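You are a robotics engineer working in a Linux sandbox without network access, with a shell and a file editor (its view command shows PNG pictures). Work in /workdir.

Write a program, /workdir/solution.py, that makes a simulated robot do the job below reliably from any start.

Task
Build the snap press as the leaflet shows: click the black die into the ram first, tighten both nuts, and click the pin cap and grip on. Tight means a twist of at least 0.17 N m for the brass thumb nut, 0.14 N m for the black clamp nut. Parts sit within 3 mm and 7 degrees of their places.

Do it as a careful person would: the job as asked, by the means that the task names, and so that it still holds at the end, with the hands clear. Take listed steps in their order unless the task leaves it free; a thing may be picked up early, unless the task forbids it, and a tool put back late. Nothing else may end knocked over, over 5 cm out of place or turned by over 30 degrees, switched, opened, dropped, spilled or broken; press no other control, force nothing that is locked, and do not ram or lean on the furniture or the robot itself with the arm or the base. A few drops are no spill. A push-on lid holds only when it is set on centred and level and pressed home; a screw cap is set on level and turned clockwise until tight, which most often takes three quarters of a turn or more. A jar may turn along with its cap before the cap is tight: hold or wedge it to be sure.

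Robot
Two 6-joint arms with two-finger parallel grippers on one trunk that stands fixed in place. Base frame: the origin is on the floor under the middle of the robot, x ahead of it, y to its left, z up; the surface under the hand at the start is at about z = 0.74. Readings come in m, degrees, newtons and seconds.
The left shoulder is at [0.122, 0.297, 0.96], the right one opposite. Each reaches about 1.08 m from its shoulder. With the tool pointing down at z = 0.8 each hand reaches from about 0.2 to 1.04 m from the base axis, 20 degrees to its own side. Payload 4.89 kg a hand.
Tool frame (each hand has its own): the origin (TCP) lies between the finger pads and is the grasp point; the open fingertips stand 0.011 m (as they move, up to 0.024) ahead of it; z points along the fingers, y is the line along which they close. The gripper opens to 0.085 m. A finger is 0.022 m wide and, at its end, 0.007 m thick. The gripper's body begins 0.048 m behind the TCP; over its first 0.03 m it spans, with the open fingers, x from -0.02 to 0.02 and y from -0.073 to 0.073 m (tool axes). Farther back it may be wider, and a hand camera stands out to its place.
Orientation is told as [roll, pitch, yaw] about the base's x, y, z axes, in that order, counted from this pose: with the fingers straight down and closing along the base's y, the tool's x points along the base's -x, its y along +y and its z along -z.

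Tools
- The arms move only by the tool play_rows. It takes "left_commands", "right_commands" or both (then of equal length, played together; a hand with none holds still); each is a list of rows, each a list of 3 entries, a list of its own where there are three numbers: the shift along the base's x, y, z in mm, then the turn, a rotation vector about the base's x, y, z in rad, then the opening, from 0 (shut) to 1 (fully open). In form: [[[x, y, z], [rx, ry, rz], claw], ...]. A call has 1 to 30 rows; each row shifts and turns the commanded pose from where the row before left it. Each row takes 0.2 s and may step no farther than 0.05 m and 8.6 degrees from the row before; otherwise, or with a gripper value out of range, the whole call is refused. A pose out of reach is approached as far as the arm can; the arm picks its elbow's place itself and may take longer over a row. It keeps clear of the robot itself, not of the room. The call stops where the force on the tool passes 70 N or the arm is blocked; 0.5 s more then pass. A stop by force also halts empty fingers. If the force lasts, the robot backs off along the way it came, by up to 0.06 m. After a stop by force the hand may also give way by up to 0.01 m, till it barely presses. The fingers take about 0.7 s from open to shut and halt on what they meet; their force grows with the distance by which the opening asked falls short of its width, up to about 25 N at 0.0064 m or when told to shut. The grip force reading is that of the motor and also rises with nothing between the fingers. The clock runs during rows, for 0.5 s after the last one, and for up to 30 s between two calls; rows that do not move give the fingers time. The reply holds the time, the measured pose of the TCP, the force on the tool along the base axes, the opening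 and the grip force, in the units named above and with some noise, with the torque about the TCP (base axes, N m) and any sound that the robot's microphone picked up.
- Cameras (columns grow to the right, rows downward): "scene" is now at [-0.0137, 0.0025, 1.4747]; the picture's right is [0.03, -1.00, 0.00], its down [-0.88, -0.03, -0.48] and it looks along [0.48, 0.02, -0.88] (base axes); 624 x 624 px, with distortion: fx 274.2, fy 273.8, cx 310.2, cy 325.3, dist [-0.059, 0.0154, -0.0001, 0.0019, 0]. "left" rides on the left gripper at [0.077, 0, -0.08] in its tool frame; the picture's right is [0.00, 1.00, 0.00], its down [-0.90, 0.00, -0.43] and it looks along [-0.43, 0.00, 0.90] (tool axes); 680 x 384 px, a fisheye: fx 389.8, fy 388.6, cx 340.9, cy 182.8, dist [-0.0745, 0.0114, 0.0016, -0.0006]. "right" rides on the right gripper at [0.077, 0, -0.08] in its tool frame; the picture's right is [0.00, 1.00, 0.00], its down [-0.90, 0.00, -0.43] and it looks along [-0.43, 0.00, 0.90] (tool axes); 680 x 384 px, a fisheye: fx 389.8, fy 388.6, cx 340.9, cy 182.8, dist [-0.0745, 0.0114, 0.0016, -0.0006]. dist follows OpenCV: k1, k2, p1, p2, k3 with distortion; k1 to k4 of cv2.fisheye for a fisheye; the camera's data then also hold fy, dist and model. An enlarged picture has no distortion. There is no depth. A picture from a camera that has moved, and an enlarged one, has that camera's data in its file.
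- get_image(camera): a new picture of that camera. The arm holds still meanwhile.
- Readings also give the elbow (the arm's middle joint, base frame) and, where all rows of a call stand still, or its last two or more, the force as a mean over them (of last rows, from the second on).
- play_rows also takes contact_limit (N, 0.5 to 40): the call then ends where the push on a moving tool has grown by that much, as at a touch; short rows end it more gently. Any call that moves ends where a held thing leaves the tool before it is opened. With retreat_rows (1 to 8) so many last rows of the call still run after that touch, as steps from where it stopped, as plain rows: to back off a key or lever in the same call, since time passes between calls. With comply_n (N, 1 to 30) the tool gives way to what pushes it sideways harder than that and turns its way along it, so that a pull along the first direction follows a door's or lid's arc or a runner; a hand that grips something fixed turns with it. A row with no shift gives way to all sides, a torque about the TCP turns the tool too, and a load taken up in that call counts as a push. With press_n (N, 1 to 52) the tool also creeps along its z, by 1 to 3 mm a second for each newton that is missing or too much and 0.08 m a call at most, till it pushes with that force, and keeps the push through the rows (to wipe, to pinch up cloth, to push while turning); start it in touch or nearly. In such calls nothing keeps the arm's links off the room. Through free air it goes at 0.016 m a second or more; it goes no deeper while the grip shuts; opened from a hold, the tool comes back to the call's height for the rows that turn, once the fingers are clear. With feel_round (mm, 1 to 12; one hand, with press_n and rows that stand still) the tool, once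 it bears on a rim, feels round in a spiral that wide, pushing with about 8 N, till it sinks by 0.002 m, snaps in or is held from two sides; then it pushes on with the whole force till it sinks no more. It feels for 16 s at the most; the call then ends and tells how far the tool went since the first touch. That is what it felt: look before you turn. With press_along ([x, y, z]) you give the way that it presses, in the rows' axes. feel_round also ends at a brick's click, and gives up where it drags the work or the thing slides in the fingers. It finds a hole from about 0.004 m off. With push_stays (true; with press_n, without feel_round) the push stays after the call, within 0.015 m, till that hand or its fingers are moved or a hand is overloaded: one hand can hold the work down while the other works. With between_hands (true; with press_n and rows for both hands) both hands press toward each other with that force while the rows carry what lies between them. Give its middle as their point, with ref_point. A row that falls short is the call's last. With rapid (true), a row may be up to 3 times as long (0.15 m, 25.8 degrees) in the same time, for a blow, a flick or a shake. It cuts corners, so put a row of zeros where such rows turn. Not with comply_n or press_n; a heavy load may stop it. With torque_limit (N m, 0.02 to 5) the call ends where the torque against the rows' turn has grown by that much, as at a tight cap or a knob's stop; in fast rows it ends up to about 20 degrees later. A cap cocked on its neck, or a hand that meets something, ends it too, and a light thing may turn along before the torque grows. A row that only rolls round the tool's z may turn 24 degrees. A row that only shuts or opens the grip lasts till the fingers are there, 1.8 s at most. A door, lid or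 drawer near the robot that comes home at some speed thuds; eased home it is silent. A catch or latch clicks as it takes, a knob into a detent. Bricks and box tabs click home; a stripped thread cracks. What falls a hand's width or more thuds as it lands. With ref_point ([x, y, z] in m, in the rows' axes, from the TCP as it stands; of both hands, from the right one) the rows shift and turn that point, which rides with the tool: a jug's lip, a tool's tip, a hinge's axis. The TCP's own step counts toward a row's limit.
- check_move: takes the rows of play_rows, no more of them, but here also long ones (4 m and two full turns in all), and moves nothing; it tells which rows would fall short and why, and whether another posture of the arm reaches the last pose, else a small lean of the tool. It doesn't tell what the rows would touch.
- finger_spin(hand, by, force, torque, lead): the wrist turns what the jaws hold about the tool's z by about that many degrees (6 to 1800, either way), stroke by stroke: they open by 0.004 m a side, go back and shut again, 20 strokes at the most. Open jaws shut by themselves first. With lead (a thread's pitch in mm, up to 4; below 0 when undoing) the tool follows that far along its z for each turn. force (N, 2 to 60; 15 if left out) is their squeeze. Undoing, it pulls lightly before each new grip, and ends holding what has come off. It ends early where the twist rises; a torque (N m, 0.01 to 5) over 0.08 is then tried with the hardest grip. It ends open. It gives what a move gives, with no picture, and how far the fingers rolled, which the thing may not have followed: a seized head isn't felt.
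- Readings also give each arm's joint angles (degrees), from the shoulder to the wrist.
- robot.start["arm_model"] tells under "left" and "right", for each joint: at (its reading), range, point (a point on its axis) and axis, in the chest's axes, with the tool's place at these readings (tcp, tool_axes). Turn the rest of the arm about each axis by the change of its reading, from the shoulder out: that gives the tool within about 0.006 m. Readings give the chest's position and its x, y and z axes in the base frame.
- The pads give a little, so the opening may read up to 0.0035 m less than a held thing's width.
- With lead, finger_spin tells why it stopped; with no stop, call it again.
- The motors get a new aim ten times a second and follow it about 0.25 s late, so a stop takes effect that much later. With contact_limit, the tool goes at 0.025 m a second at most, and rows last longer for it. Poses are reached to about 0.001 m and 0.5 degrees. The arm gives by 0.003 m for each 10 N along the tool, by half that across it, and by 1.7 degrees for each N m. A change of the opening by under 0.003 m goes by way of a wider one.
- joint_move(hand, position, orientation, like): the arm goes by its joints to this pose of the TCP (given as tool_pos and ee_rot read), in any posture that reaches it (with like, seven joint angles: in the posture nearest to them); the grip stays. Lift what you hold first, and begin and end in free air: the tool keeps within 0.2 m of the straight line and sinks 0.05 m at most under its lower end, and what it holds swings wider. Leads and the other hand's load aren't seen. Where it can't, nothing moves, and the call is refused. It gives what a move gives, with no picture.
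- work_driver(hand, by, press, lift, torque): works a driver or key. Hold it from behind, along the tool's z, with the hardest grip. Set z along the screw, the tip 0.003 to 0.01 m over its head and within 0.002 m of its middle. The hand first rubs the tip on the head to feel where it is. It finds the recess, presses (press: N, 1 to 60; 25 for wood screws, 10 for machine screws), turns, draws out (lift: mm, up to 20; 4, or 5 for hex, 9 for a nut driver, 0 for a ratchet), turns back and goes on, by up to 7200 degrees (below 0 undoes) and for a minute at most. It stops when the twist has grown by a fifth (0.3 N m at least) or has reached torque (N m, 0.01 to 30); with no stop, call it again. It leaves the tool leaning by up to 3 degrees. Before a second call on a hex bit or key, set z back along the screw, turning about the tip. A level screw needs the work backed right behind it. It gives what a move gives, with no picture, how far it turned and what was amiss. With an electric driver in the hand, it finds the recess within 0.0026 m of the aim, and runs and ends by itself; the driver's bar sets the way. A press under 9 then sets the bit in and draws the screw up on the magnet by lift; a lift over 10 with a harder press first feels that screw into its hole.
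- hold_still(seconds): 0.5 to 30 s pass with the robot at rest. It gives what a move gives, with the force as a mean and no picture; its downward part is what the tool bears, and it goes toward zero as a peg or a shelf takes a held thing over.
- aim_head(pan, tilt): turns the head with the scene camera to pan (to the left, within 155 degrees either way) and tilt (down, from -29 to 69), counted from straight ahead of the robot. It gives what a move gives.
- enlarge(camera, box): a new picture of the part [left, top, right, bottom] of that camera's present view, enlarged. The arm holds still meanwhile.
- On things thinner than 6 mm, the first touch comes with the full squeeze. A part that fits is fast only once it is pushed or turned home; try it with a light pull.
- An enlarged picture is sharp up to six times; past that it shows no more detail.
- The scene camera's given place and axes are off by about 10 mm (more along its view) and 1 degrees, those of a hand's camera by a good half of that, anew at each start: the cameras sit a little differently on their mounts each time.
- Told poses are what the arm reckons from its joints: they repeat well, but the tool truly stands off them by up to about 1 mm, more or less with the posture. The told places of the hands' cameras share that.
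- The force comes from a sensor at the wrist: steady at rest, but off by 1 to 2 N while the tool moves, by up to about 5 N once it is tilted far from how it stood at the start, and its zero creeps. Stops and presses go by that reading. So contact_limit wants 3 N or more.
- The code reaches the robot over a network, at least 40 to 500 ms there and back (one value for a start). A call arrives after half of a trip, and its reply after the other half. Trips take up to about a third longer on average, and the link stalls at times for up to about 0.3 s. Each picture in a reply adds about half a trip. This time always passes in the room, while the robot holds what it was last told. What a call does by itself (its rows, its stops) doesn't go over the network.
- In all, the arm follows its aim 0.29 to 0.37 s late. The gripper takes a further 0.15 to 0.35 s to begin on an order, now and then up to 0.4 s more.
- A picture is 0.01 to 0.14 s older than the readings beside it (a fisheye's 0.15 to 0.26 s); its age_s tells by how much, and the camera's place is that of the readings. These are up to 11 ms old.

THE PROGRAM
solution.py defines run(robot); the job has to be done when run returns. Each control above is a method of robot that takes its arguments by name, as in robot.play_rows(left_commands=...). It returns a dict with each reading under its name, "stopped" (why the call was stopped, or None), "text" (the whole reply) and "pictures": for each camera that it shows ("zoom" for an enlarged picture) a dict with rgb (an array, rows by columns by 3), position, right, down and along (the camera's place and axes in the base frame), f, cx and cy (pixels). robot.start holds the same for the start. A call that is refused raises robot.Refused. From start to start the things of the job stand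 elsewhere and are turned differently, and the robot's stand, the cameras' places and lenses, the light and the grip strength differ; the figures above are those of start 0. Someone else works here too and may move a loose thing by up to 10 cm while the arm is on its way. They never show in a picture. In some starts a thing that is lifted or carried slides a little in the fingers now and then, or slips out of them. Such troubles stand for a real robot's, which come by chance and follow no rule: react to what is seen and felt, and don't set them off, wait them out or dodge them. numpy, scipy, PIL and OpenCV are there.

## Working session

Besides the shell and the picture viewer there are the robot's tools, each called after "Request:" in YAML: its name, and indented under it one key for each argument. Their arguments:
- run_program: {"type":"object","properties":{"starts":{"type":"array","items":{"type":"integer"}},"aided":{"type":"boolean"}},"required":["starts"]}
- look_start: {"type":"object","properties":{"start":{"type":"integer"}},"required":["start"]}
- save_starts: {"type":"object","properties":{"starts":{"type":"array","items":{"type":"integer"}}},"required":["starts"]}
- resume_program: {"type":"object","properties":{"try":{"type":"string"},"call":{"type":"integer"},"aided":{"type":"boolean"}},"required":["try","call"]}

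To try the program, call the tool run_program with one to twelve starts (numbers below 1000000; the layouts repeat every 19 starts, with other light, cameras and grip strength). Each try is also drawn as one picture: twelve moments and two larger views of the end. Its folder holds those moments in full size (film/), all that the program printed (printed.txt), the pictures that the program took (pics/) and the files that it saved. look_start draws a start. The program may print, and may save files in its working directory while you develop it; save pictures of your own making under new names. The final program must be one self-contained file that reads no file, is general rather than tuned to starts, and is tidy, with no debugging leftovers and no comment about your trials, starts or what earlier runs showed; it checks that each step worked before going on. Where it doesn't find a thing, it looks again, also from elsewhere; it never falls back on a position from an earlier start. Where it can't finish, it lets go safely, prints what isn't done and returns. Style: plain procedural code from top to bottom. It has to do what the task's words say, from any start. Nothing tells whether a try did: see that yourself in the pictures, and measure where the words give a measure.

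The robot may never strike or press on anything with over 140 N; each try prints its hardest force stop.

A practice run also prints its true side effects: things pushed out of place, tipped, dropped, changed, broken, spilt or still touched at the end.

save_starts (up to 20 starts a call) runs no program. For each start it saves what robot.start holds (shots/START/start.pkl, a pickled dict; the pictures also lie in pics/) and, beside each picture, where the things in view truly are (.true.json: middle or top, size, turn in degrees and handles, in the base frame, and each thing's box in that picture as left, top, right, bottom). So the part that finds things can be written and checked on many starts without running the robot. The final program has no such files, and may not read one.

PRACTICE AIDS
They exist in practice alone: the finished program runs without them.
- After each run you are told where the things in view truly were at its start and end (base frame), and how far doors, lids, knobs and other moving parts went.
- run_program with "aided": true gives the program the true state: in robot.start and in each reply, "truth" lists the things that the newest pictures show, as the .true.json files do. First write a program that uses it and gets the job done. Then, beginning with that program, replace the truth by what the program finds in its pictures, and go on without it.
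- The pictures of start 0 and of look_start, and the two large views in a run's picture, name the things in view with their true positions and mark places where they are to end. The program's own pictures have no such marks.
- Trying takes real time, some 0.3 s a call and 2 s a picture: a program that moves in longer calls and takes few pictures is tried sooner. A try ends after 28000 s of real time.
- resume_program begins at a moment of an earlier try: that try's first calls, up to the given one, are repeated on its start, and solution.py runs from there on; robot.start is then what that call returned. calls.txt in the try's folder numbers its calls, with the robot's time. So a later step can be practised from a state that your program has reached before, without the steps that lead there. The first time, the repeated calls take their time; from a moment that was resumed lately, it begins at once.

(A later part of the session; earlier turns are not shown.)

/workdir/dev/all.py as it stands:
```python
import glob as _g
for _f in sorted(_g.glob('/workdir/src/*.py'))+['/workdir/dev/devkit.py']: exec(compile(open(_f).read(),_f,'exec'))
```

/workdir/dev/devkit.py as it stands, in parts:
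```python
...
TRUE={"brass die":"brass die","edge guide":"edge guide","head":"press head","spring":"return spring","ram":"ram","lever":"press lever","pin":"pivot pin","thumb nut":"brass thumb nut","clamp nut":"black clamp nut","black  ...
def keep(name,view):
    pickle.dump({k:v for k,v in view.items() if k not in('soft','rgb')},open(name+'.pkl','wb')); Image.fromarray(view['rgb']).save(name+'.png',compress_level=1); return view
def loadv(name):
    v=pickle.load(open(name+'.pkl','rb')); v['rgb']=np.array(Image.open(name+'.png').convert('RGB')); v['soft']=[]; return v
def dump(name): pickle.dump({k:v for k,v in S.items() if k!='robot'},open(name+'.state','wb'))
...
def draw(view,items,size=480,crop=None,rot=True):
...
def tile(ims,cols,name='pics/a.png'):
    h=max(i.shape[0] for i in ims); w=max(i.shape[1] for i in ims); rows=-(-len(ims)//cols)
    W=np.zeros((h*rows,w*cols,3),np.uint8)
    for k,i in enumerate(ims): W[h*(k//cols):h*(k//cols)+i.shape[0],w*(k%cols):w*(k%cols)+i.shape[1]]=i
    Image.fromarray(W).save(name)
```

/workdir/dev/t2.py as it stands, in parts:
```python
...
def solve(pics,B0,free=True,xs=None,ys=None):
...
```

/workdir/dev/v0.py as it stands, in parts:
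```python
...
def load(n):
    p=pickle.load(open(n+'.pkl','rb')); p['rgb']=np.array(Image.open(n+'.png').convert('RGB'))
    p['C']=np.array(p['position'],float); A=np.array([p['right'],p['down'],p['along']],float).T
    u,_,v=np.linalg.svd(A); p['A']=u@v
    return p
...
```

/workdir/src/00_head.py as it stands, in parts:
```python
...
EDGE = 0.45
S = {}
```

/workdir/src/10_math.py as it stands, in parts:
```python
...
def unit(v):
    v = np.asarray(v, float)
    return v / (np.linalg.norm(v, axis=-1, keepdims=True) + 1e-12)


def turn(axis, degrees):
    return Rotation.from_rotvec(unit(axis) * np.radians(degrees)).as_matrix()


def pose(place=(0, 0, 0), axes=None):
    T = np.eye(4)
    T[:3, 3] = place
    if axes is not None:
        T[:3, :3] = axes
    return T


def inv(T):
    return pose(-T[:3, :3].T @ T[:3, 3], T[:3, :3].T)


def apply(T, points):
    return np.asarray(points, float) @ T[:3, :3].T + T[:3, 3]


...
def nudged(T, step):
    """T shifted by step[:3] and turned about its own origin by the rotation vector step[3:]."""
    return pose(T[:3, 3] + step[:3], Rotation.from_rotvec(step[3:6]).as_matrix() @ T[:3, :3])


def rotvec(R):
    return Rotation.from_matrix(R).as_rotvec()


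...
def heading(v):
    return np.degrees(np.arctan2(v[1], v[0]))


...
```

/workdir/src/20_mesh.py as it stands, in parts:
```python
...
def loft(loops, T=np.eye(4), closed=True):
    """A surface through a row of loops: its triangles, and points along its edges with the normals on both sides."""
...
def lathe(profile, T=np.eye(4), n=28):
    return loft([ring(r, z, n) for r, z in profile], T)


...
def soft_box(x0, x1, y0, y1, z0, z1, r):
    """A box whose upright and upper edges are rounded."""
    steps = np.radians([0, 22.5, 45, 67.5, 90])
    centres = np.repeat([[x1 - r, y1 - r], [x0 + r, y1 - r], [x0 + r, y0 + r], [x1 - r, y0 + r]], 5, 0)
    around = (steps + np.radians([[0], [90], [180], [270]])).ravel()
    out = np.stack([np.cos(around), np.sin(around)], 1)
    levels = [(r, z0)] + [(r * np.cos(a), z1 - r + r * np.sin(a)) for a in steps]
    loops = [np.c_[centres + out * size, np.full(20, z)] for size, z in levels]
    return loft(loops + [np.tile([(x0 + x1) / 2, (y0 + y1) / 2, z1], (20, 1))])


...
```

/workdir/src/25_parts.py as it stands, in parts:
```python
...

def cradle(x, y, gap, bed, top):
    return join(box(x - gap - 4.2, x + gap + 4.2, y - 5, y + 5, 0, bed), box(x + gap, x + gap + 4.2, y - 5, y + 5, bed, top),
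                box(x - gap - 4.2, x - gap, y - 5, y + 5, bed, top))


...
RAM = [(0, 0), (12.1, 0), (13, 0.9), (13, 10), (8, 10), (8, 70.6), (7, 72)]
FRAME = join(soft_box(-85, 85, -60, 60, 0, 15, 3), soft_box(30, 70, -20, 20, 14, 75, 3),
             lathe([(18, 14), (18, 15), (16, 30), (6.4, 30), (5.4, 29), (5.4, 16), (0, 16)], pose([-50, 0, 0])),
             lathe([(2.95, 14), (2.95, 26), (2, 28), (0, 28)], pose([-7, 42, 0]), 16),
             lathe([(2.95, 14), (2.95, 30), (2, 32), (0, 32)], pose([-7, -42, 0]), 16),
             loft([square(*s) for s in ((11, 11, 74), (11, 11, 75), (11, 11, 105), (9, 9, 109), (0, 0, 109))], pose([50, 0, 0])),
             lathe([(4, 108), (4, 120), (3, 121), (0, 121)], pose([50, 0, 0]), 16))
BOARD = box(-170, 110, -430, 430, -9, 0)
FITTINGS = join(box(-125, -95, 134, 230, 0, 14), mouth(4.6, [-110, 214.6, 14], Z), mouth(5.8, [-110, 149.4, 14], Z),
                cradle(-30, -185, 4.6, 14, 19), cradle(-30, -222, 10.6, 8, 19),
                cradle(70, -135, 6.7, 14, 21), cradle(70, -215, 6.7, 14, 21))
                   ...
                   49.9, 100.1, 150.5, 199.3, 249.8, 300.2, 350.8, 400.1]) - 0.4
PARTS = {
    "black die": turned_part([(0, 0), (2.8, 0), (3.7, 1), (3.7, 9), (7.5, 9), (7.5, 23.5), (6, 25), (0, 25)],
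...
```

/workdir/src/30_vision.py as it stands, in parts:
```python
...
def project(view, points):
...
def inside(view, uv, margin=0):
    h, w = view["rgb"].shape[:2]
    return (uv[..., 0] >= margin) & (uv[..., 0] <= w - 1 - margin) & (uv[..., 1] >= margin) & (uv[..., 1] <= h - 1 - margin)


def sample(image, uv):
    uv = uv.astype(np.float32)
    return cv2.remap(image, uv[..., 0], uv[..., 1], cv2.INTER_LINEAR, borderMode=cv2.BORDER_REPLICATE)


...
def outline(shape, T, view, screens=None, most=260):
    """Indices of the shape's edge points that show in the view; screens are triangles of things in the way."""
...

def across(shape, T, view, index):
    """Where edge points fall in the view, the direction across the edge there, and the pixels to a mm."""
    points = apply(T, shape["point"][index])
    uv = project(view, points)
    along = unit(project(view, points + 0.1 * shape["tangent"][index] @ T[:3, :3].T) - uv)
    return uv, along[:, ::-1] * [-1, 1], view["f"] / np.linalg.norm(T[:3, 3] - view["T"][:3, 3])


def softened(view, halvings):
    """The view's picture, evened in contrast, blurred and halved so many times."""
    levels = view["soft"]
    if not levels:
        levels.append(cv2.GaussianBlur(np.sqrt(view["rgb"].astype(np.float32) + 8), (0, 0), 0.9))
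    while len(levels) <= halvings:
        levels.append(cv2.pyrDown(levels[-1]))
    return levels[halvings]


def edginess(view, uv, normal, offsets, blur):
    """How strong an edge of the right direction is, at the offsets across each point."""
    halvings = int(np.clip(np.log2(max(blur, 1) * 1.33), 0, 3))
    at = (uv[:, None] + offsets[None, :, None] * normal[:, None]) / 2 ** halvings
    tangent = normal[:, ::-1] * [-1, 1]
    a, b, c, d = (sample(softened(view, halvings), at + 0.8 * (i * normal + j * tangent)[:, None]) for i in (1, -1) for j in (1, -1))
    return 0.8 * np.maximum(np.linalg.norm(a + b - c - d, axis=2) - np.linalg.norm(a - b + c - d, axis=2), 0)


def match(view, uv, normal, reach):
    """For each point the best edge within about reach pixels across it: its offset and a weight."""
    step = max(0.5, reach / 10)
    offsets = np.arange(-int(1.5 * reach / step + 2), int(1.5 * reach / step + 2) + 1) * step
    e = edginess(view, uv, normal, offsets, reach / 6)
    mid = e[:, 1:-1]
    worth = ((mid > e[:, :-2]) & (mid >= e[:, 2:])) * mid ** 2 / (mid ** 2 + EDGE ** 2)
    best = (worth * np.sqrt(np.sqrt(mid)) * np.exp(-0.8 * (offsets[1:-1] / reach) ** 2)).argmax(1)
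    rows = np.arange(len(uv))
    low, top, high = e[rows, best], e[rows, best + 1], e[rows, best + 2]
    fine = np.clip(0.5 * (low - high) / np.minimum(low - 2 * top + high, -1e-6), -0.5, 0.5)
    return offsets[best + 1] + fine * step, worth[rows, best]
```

View /workdir/pics/a.png

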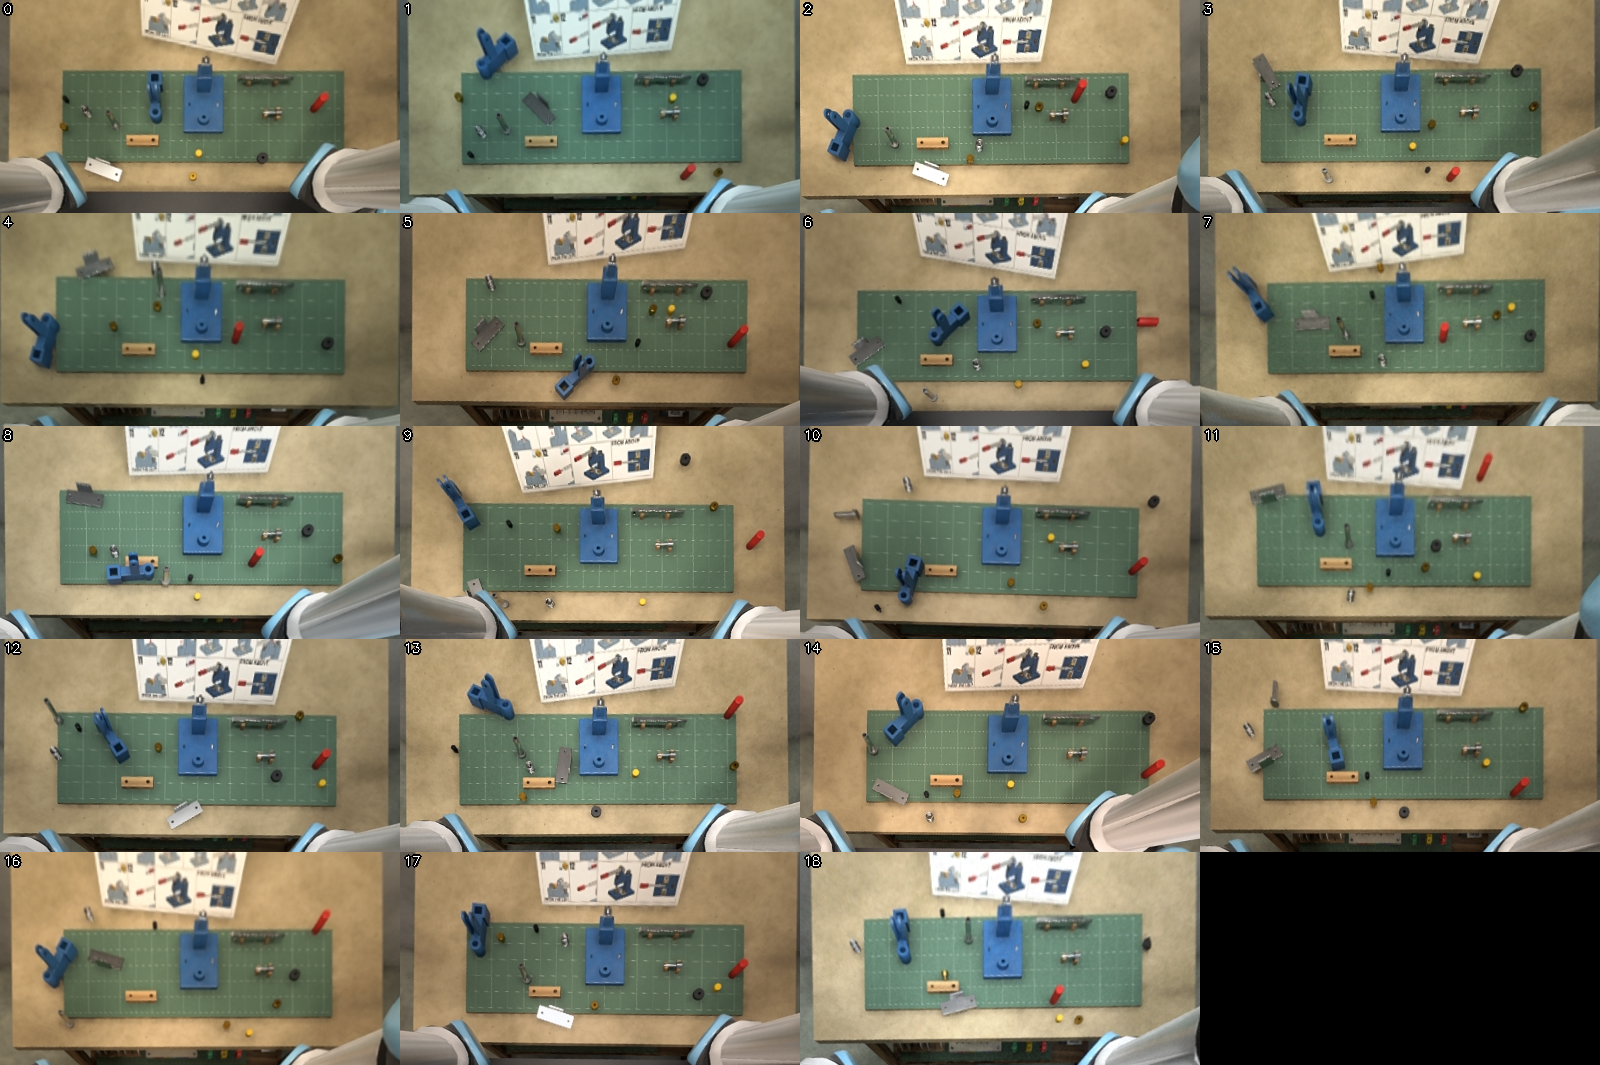

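```bash
cd /workdir && python3 - <<'E'
s=open('src/30_vision.py').read()
i=s.index('def across(')
s=s[:i]+'''def across(shape, T, view, index):
    """Where edge points fall in the view, the direction across the edge there, and the pixels to a mm."""
    points = apply(T, shape["point"][index])
    uv = project(view, points)
    along = project(view, points + 0.1 * shape["tangent"][index] @ T[:3, :3].T) - uv
    return uv, unit(along)[:, ::-1] * [-1, 1], np.percentile(np.linalg.norm(along, axis=1), 75) * 10


def silhouette(view, shape, T):
    mask = np.zeros(view["rgb"].shape[:2], np.uint8)
    for triangle in project(view, apply(T, shape["tri"])):
        if triangle.min() > -9e3:
            cv2.fillConvexPoly(mask, np.rint(triangle * 8).astype(np.int32), 1, shift=3)
    return mask


def softened(view, halvings):
    """The view's picture, evened in contrast, blurred and halved so many times."""
    levels = view["soft"]
    if not levels:
        levels.append(cv2.GaussianBlur(np.sqrt(view["rgb"].astype(np.float32) + 8), (0, 0), 0.9))
    while len(levels) <= halvings:
        levels.append(cv2.pyrDown(levels[-1]))
    return levels[halvings]


def edginess(view, uv, normal, offsets, blur, line=False):
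    """How strong an edge (or a bright line) of the right direction is, at the offsets across each point."""
    halvings = int(np.clip(np.log2(max(blur, 1) * 1.33), 0, 3))
    at = (uv[:, None] + offsets[None, :, None] * normal[:, None]) / 2 ** halvings
    tangent = normal[:, ::-1] * [-1, 1]
    read = lambda i, j: sample(softened(view, halvings), at + (i * normal + j * tangent)[:, None])
    if line:
        left, middle, right = ((read(i, -1.5) + read(i, 0) + read(i, 1.5)).sum(2) for i in (-2.2, 0, 2.2))
        return 0.3 * np.maximum(2 * middle - left - right - 0.6 * abs(left - right), 0)
    a, b, c, d = (read(i, j) for i in (0.8, -0.8) for j in (0.8, -0.8))
    return 0.8 * np.maximum(np.linalg.norm(a + b - c - d, axis=2) - np.linalg.norm(a - b + c - d, axis=2), 0)


def match(view, uv, normal, reach, scale, line):
    """For each point the best edge within about reach mm across it: its offset in pixels and a weight."""
    reach = max(reach * scale, 1.1)
    step = 0.6 if line else max(0.5, reach / 10)
    offsets = np.arange(-int(1.5 * reach / step + 2), int(1.5 * reach / step + 2) + 1) * step
    e = edginess(view, uv, normal, offsets, scale / 2.5 if line else reach / 6, line)
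    mid = e[:, 1:-1]
    worth = ((mid > e[:, :-2]) & (mid >= e[:, 2:])) * mid ** 2 / (mid ** 2 + EDGE ** 2)
    best = (worth * np.sqrt(np.sqrt(mid)) * np.exp(-0.8 * (offsets[1:-1] / reach) ** 2)).argmax(1)
    rows = np.arange(len(uv))
    low, top, high = e[rows, best], e[rows, best + 1], e[rows, best + 2]
    fine = np.clip(0.5 * (low - high) / np.minimum(low - 2 * top + high, -1e-6), -0.5, 0.5)
    return offsets[best + 1] + fine * step, worth[rows, best]


def adjust(staged, spread, reaches, x=None, most=260):
    """The numbers x, likely within their spreads, that lay the edges of staged(x) on those in the pictures.

    staged(x) is a list of (view, shape, pose, screens). The edges are sought within each reach in turn.
    """
    spread = np.array(spread, float)
    x = np.zeros(len(spread)) if x is None else x
    for reach in reaches:
        probes = [staged(x + 1e-3 * e) for e in np.diag(spread)]
        slopes, gaps, weights = [np.zeros((0, len(x)))], [[]], [[]]
        for k, (view, shape, T, screens) in enumerate(staged(x)):
            index = outline(shape, T, view, screens, most)
            if len(index) > 3:
                uv, normal, scale = across(shape, T, view, index)
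                gap, weight = match(view, uv, normal, reach, scale, "line" in shape)
                moved = np.array([project(p[k][0], apply(p[k][2], shape["point"][index])) for p in probes])
                slopes.append(((moved - uv) * normal).sum(2).T * 1e3 / scale)
                gaps.append(gap / scale)
                weights.append(weight)
        J, gap, weight = np.vstack(slopes), np.concatenate(gaps), np.concatenate(weights) / max(0.5, reach / 2) ** 2
        step = np.zeros(len(x))
        for width in (1, 0.7, 0.5, 0.4, 0.4):
            w = weight / (1 + ((gap - J @ step) / (width * reach)) ** 2) ** 2
            step = np.linalg.solve(J.T @ (J * w[:, None]) + np.eye(len(x)), J.T @ (w * gap) - x / spread)
        x = x + step * spread
    return x


def support(view, shape, T, screens=None, within=0.3):
    """For each edge point in sight, from 0 to 1, how surely the picture shows an edge there."""
    index = outline(shape, T, view, screens, 400)
    if len(index) < 4:
        return np.zeros(1)
    uv, normal, scale = across(shape, T, view, index)
    gap, weight = match(view, uv, normal, 2 * within, scale, "line" in shape)
    return weight * np.exp(-0.5 * (gap / max(within * scale, 0.7)) ** 2)


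def plan_view(views, low, high, scale):
    """One picture, straight down from the camera that took the views, of a rectangle in the press's axes."""
    P, eye = S["press"], apply(inv(S["press"]), views[0]["T"][:3, 3])
    y, x = np.meshgrid(np.arange(high[1], low[1], -1 / scale), np.arange(high[0], low[0], -1 / scale))
    ground = apply(P, np.stack([x, y, 0 * x], -1)).astype(np.float32)
    rgb, best = np.zeros(x.shape + (3,), np.uint8), np.full(x.shape, -1.0)
    for view in views:
        uv = cv2.resize(project(view, cv2.resize(ground, None, fx=0.25, fy=0.25)), None, fx=4, fy=4) if False else project(view, ground)
        worth = np.where(inside(view, uv, 1), np.minimum(uv, np.array(view["rgb"].shape[1::-1]) - uv).min(2) * view["f"] ** 2, -2)
        rgb[worth > best] = sample(view["rgb"], uv)[worth > best]
        best = np.maximum(best, worth)
    return dict(camera=views[0]["camera"], rgb=rgb, soft=[], model=None, dist=None, T=P @ pose(eye, np.array([-Y, -X, -Z]).T),
                f=scale * eye[2], fy=scale * eye[2], cx=scale * (high[1] - eye[1]), cy=scale * (high[0] - eye[0]))
'''
s=s.replace('''cv2.resize(project(view, cv2.resize(ground, None, fx=0.25, fy=0.25)), None, fx=4, fy=4) if False else ''','').replace('.astype(np.float32)\n    rgb, best','\n    rgb, best')
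open('src/30_vision.py','w').write(s)
s=open('src/25_parts.py').read()
s=s.replace('''def cradle(x''','''def ruling(xs, ys):
    """The white lines on the board, without their crossings."""
    steps = np.array([-15, -5, 5, 15])
    rows = [[x, y + d, 0] for x in xs for y in np.arange(-375, 376, 50) for d in steps]
    columns = [[x + d, y, 0] for y in ys for x in np.arange(-130, 71, 50) for d in steps]
    n = len(rows) + len(columns)
    return dict(tri=np.zeros((0, 3, 3)), point=np.array(rows + columns, float), tangent=np.array([Y] * len(rows) + [X] * len(columns)),
                n1=np.tile(Z, (n, 1)), n2=np.tile(Z, (n, 1)), sharp=np.ones(n, bool), line=True)


def cradle(x''')
i=s.index('GRID_X'); j=s.index('PARTS = {')
s=s[:i]+'''GRID = ruling([-155.1, -105.1, -55.1, -5.1, 45.0, 95.5], [-401.3, -350.6, -300.1, -250.1, -200.9, -150.5, -100.2, -49.9, -0.7,
                                                        49.5, 99.7, 150.1, 198.9, 249.4, 299.8, 350.4, 399.7])
'''+s[j:]
open('src/25_parts.py','w').write(s)
E
cat > src/50_survey.py <<'E'


# ---------------------------------------------------------------- where the board and the cameras really are

def tint(view, points):
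    """The middling colour at those of the points that the view takes in."""
    uv = project(view, points)
    return np.median(sample(view["rgb"], uv[inside(view, uv)][None])[0], axis=0)


def mat_points():
    x, y = np.meshgrid(np.arange(-160, 101, 17), np.arange(-420, 421, 17))
    return apply(S["press"], np.stack([x, y, 0 * x], -1)[abs(y) > 75])


def fixtures(view, P, lines=True):
    things = np.vstack([FRAME["tri"], FITTINGS["tri"]])
    return [(view, FRAME, P, None), (view, FITTINGS, P, apply(P, FRAME["tri"])),
            (view, GRID if lines else BOARD, P, apply(P, things))]


def refixed(view, fix):
    return dict(view, T=view["told"] @ fix)


def find_board(view):
    """The rough pose of the press, from the green of its board."""
    best, start = (-np.inf, None), S["press"]
    for yaw in range(-30, 31, 2):
        P = pose(start[:3, 3], turn(Z, yaw))
        x, y = np.meshgrid(np.arange(-500, 501, 5.0), np.arange(-850, 851, 5.0))
        r, g, b = np.moveaxis(np.log(sample(view["rgb"], project(view, apply(P, np.stack([x, y, 0 * x], -1)))) + 6.0), 2, 0)
        green = (g - r).clip(-0.3, 0.45)
        inner, outer = cv2.blur(green, (57, 173)), cv2.blur(green, (65, 181))
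        score = (inner - (outer * 65 * 181 - inner * 57 * 173) / (65 * 181 - 57 * 173))[86:-86, 28:-28]
        at = np.unravel_index(score.argmax(), score.shape)
        if score[at] > best[0]:
            best = score[at], P @ pose([x[86:, 28:][at] + 30, y[86:, 28:][at], 0])
    if best[0] < 0.1:
        raise RuntimeError("the kit's board is not in sight")
    return best[1]


def align_scene(views, reaches, lines):
    """Corrects the scene camera's pose by the board and the frame; returns the corrected views."""
    fix, aim = S["fix"]["scene"], pose(apply(inv(views[0]["told"] @ S["fix"]["scene"]), S["press"][:3, 3]))
    fixed = lambda x: fix @ nudged(aim, x) @ inv(aim)
    x = adjust(lambda x: [item for view in views for item in fixtures(refixed(view, fixed(x)), S["press"], lines)],
               [15, 15, 20, 0.03, 0.03, 0.03], reaches)
    S["fix"]["scene"] = fixed(x)
    return [refixed(view, fixed(x)) for view in views]
E
cat > dev/u3.py <<'E'
exec(open('dev/all.py').read())
import sys
for s in range(19):
    St=pickle.load(open(f'G/{s}/end.state','rb')); S.clear(); S.update(St); Pt=S['press']
    t0=time.time()
    v=loadv(f'G/{s}/scene'); S['press']=pose([500,0,749]); S['press']=find_board(v)
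    t1=time.time()
    v,=align_scene([v],(12,8,6,4,3),False)
    tiles=[refixed(loadv(f'G/{s}/tile{i}{j}'),S['fix']['scene']) for i in (0,1) for j in range(4)]
    t2=time.time(); tiles=align_scene(tiles,(4,2,1),True); t3=time.time()
    sup=[np.concatenate([support(*fixtures(t,S['press'])[k]) for t in tiles]).mean() for k in range(3)]
    pv=plan_view(tiles,[-290,-560],[300,560],1.6); t4=time.time()
    print(s,S['press'][:3,3]-Pt[:3,3],round(heading(S['press'][:3,0])),S['fix']['scene'][:3,3],np.degrees(rotvec(S['fix']['scene'][:3,:3])),np.array(sup),np.array([t1-t0,t2-t1,t3-t2,t4-t3]),tint(pv,mat_points()))
    os.makedirs('D',exist_ok=True); keep(f'D/pv{s}',pv); dump(f'D/s{s}')
E
python3 dev/u3.py
```

```text
0 [  3.  -10.   -0.3] 0 [ 4.72  5.36 14.53] [ 0.42 -0.21 -0.05] [0.38 0.52 0.76] [0.2  0.19 0.22 1.39] [ 87. 103.  78.]
1 [-2.  -5.  -0.3] 0 [ 3.92 -1.42  9.76] [-0.17 -0.06  0.44] [0.37 0.5  0.77] [0.14 0.19 0.21 1.29] [ 69. 101.  87.]
2 [-7.  25.  -0.3] 0 [-9.22 -3.91 -2.19] [-0.22  0.76  0.31] [0.38 0.56 0.78] [0.15 0.18 0.21 1.36] [ 99. 121.  94.]
3 [ 3.   0.  -0.3] 0 [ 8.03  0.43 10.11] [-0.05 -0.43  0.41] [0.39 0.56 0.75] [0.14 0.18 0.2  1.24] [ 90. 111.  87.]
4 [ 13.  -20.   -0.3] 0 [ -5.9  -31.87  18.27] [-2.03  0.82 -0.59] [0.05 0.22 0.4 ] [0.14 0.17 0.24 1.49] [72. 95. 76.]
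5 [ 13.  -15.   -0.3] 0 [ 1.33 -4.26 13.94] [-0.35 -0.25 -0.34] [0.34 0.52 0.77] [0.15 0.2  0.2  1.34] [83. 98. 76.]
6 [-17.   10.   -0.3] 0 [-5.56 10.57  8.68] [ 0.77  0.37 -0.05] [0.38 0.57 0.75] [0.16 0.25 0.23 1.42] [79.  98.5 81. ]
7 [  8.  -15.   -0.3] 0 [ 16.98 -11.29   1.04] [-0.81 -0.92  0.56] [0.39 0.51 0.76] [0.17 0.25 0.24 1.42] [ 87. 107.  84.]
8 [13.   0.  -0.3] 0 [-14.28  -7.13  18.53] [-0.66  0.64 -0.39] [0.4  0.43 0.78] [0.19 0.27 0.32 1.4 ] [ 87.  113.5  95. ]
9 [-12.   15.   -0.3] 0 [-15.4    6.74 -18.94] [ 0.71  0.36 -0.34] [0.39 0.56 0.8 ] [0.16 0.19 0.21 1.41] [ 90. 109.  86.]
10 [-18.76  -0.67  -0.3 ] -2 [-19.64  -1.4   -0.63] [-0.16  1.14  0.15] [0.37 0.49 0.81] [0.14 0.37 0.25 1.28] [ 85. 105.  86.]
11 [ 8.  20.  -0.3] 0 [-13.37 -13.56  -6.79] [-0.76  0.66 -0.25] [0.36 0.5  0.77] [0.16 0.22 0.27 1.4 ] [ 86. 110.  88.]
12 [-12.   10.   -0.3] 0 [-4.6   6.21  5.58] [ 0.29  0.2  -0.52] [0.37 0.52 0.75] [0.17 0.23 0.21 1.32] [ 84. 106.  88.]
13 [-7.  10.  -0.3] 0 [-12.57   2.68   2.17] [0.31 0.57 0.1 ] [0.4  0.54 0.79] [0.15 0.28 0.27 1.41] [ 92. 112.  92.]
14 [ -2.  -20.   -0.3] 0 [16.09 -5.39 15.8 ] [-0.38 -1.03 -0.2 ] [0.39 0.56 0.76] [0.18 0.32 0.27 1.27] [107. 124.  97.]
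15 [  8.  -10.   -0.3] 0 [15.52  0.7   9.94] [ 0.1  -0.72  0.26] [0.35 0.5  0.78] [0.15 0.26 0.28 1.33] [ 87. 106.  84.]
16 [-12.   20.   -0.3] 0 [ -9.24  11.38 -14.01] [0.74 0.1  0.11] [0.06 0.22 0.48] [0.15 0.22 0.37 1.32] [ 93. 108.  81.]
17 [  3.  -15.   -0.3] 0 [11.33 -2.82  1.99] [-0.06 -0.64 -0.47] [0.38 0.53 0.77] [0.15 0.35 0.23 1.41] [83. 98. 78.]
18 [ 23.  -10.   -0.3] 0 [ 10.6  -18.17   3.99] [-0.97 -0.34  0.71] [0.36 0.49 0.75] [0.17 0.23 0.23 1.33] [ 96. 127. 109.]
```

```bash
cd /workdir && cat > dev/u4.py <<'E'
exec(open('dev/all.py').read())
ims=[]
for s in (4,16,0):
    S.clear(); S.update(pickle.load(open(f'D/s{s}.state','rb'))); pv=loadv(f'D/pv{s}')
    ims.append(draw(pv,[(sh,T,sc) for _,sh,T,sc in fixtures(pv,S['press'])],520,1.3))
tile(ims,3)
E
python3 dev/u4.py
```

```text
(no output)
```

View /workdir/pics/a.png

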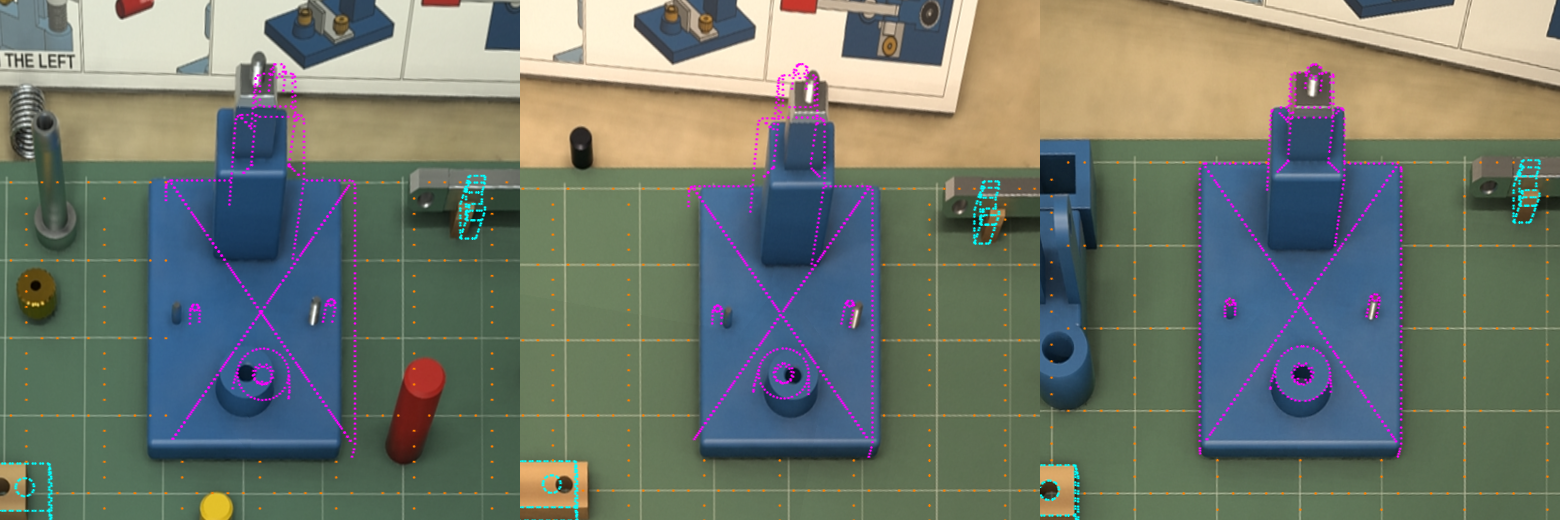

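```bash
cd /workdir && python3 - <<'E'
s=open('src/20_mesh.py').read()
s=s.replace('''    levels = [(r, z0)] + [(r * np.cos(a), z1 - r + r * np.sin(a)) for a in steps]
    loops = [np.c_[centres + out * size, np.full(20, z)] for size, z in levels]
    return loft(loops + [np.tile([(x0 + x1) / 2, (y0 + y1) / 2, z1], (20, 1))])''','''    levels = [(r, z0)] + [(r * np.cos(a) + 0.01, z1 - r + r * np.sin(a)) for a in steps]
    bottom, top = (np.tile([(x0 + x1) / 2, (y0 + y1) / 2, z], (20, 1)) for z in (z0, z1))
    return loft([bottom] + [np.c_[centres + out * size, np.full(20, z)] for size, z in levels] + [top])''')
open('src/20_mesh.py','w').write(s)
s=open('src/25_parts.py').read()
s=s.replace('soft_box(30, 70, -20, 20, 14, 75, 3)','soft_box(30, 70, -20, 20, 15, 75, 3)').replace('lathe([(18, 14), (18, 15), (16, 30)','lathe([(17, 15), (18, 15), (16, 30)')
open('src/25_parts.py','w').write(s)
E
python3 dev/u3.py | cut -c1-150 && python3 dev/u4.py
```

```text
0 [  3.  -10.   -0.3] 0 [ 4.61  5.55 14.46] [ 0.43 -0.21 -0.05] [0.61 0.52 0.76] [0.19 0.18 0.42 1.49] [ 87. 103.  78.]
1 [-2.  -5.  -0.3] 0 [ 3.8  -1.35  9.71] [-0.16 -0.05  0.44] [0.59 0.5  0.77] [0.13 0.16 0.24 1.57] [ 69. 101.  87.]
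2 [-7.  25.  -0.3] 0 [-9.34 -3.86 -2.28] [-0.22  0.77  0.31] [0.63 0.55 0.78] [0.33 0.19 0.25 1.58] [ 99. 121.  94.]
3 [ 3.   0.  -0.3] 0 [7.98 0.36 9.91] [-0.06 -0.43  0.41] [0.6  0.55 0.76] [0.23 0.21 0.21 1.63] [ 90. 111.  87.]
4 [ 13.  -20.   -0.3] 0 [14.81 -5.32 40.55] [-0.38  0.17 -0.48] [0.59 0.5  0.79] [0.14 0.17 0.33 1.76] [73. 96. 77.]
5 [ 13.  -15.   -0.3] 0 [ 1.34 -4.28 13.81] [-0.35 -0.26 -0.34] [0.53 0.51 0.77] [0.15 0.18 0.32 1.85] [83. 98. 76.]
6 [-17.   10.   -0.3] 0 [-5.77 10.61  8.61] [ 0.77  0.38 -0.05] [0.61 0.56 0.75] [0.16 0.26 0.21 1.74] [79. 99. 81.]
7 [  8.  -15.   -0.3] 0 [ 16.91 -11.2    0.99] [-0.8  -0.92  0.56] [0.61 0.51 0.76] [0.18 0.22 0.24 2.21] [ 87. 107.  84.]
8 [13.   0.  -0.3] 0 [-14.37  -7.09  18.44] [-0.66  0.65 -0.39] [0.6  0.43 0.78] [0.24 0.31 0.29 2.03] [ 87. 113.  95.]
9 [-12.   15.   -0.3] 0 [-15.65   6.74 -19.01] [ 0.71  0.37 -0.34] [0.64 0.55 0.8 ] [0.17 0.46 0.27 1.81] [ 90. 109.  86.]
10 [-18.76  -0.67  -0.3 ] -2 [-19.69  -1.37  -0.7 ] [-0.16  1.14  0.15] [0.6  0.49 0.81] [0.19 0.35 0.3  1.62] [ 85. 105.  86.]
11 [ 8.  20.  -0.3] 0 [-13.56 -13.49  -6.91] [-0.76  0.67 -0.25] [0.56 0.49 0.77] [0.17 0.38 0.23 1.4 ] [ 86. 110.  88.]
12 [-12.   10.   -0.3] 0 [-4.66  6.18  5.48] [ 0.28  0.2  -0.52] [0.6  0.52 0.75] [0.22 0.35 0.25 1.35] [ 84. 106.  88.]
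13 [-7.  10.  -0.3] 0 [-12.72   2.72   2.09] [0.31 0.58 0.1 ] [0.64 0.54 0.79] [0.22 0.19 0.24 1.37] [ 92. 112.  92.]
14 [ -2.  -20.   -0.3] 0 [15.93 -5.43 15.69] [-0.38 -1.02 -0.2 ] [0.58 0.55 0.77] [0.16 0.57 0.3  1.34] [107. 124.  97.]
15 [  8.  -10.   -0.3] 0 [15.31  0.69  9.79] [ 0.1  -0.71  0.26] [0.57 0.5  0.78] [0.16 0.27 0.34 1.59] [ 87.  106.   84.5]
16 [-12.   20.   -0.3] 0 [-21.45  -4.87 -28.28] [-0.26  0.47 -0.01] [0.57 0.47 0.77] [0.19 0.22 0.26 1.45] [ 94. 109.  82.]
17 [  3.  -15.   -0.3] 0 [11.21 -2.8   1.94] [-0.06 -0.63 -0.47] [0.61 0.52 0.77] [0.2  0.2  0.25 1.49] [83. 98. 78.]
18 [ 23.  -10.   -0.3] 0 [ 10.49 -18.14   3.86] [-0.97 -0.34  0.71] [0.54 0.48 0.75] [0.2  0.22 0.27 1.35] [ 96. 127. 109.]
```

```bash
cd /workdir && cat > dev/u5.py <<'E'
exec(open('dev/all.py').read())
import collections
C=collections.defaultdict(list); ims=[]
names=['brass die','thumb nut','cap','black die','clamp nut','spring','ram','edge guide']
rows={n:[] for n in names}
for s in range(19):
    S.clear(); S.update(pickle.load(open(f'D/s{s}.state','rb'))); pv=loadv(f'D/pv{s}')
    T={t['name']:t for t in pickle.load(open(f'G/{s}/truth.pkl','rb'))}
    f0=np.array(T['press frame']['centre'])*1000*[1,1,0]+[0,0,749.3]
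    mat=tint(pv,mat_points()); bal=(pv['rgb']*(np.array([87,107,86])/mat))
    def col(p,r=2):
        u,v=project(pv,apply(S['press'],p)).astype(int); return np.median(bal[v-r:v+r+1,u-r:u+r+1].reshape(-1,3),0)
    for n,tn in TRUE.items():
        p=np.array(T[tn]['centre'])*1000-f0; C[n].append(col(p,5))
        if n in names:
            u,v=project(pv,apply(S['press'],p)).astype(int); w=80 if n in('ram','edge guide') else 40
            rows[n].append(cv2.resize(np.pad(bal.clip(0,255).astype(np.uint8),((99,99),(99,99),(0,0)))[v+99-w:v+99+w,u+99-w:u+99+w],(84,84),interpolation=cv2.INTER_AREA))
    C['table'].append(col([170,-330,-9],30)); C['table2'].append(col([-210,-100,-9],20)); C['frame'].append(col([-60,40,15])); C['wood'].append(col([-110,182,14]))
for n,c in C.items():
    c=np.array(c); L=np.log(c+6); f=np.c_[L[:,0]-L[:,1],L[:,2]-L[:,1],L[:,1]-np.log(113)]
    print(n.ljust(11),np.median(c,0),'lo',f.min(0),'hi',f.max(0))
tile(sum([rows[n] for n in names],[]),19)
E
python3 dev/u5.py
```

```text
brass die   [115.33  82.48  20.95] lo [ 0.25 -1.87 -0.48] hi [ 0.48 -0.99  0.38]
edge guide  [105.   101.43  96.62] lo [-0.04 -0.08 -0.35] hi [0.06 0.03 0.9 ]
head        [32.   55.91 71.24] lo [-0.73  0.2  -1.3 ] hi [-0.21  0.41 -0.19]
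spring      [106.   107.   103.59] lo [-0.12 -0.25 -0.71] hi [ 0.13 -0.    0.32]
ram         [78.66 85.18 64.96] lo [-0.23 -0.31 -0.49] hi [ 0.15 -0.07  0.16]
lever       [60.16 76.43 60.59] lo [-0.25 -0.24 -0.55] hi [ 0.04 -0.06 -0.17]
pin         [134.   134.01 129.25] lo [-0.02 -0.06 -0.16] hi [0.05 0.01 0.52]
thumb nut   [89.02 64.79 16.  ] lo [ 0.19 -1.34 -0.87] hi [ 0.33 -0.85  0.09]
clamp nut   [48.33 48.   47.1 ] lo [ 0.   -0.22 -0.96] hi [ 0.1   0.01 -0.44]
black die   [13.88 17.69 13.72] lo [-0.43 -0.27 -1.8 ] hi [ 0.06  0.03 -0.87]
grip        [134.45  31.06  22.87] lo [ 1.12 -0.3  -1.19] hi [ 1.4  -0.13 -0.61]
cap         [231.38 184.82  48.  ] lo [ 0.12 -1.46  0.32] hi [ 0.26 -0.91  0.68]
table       [175.05 151.5  111.7 ] lo [ 0.12 -0.3   0.18] hi [ 0.15 -0.27  0.37]
table2      [187.01 163.78 124.66] lo [ 0.12 -0.28  0.29] hi [ 0.15 -0.25  0.52]
frame       [ 66.74 109.12 152.08] lo [-0.46  0.3  -0.1 ] hi [-0.41  0.35  0.05]
wood        [184.73 141.32  93.91] lo [ 0.23 -0.41  0.14] hi [ 0.28 -0.36  0.31]
```

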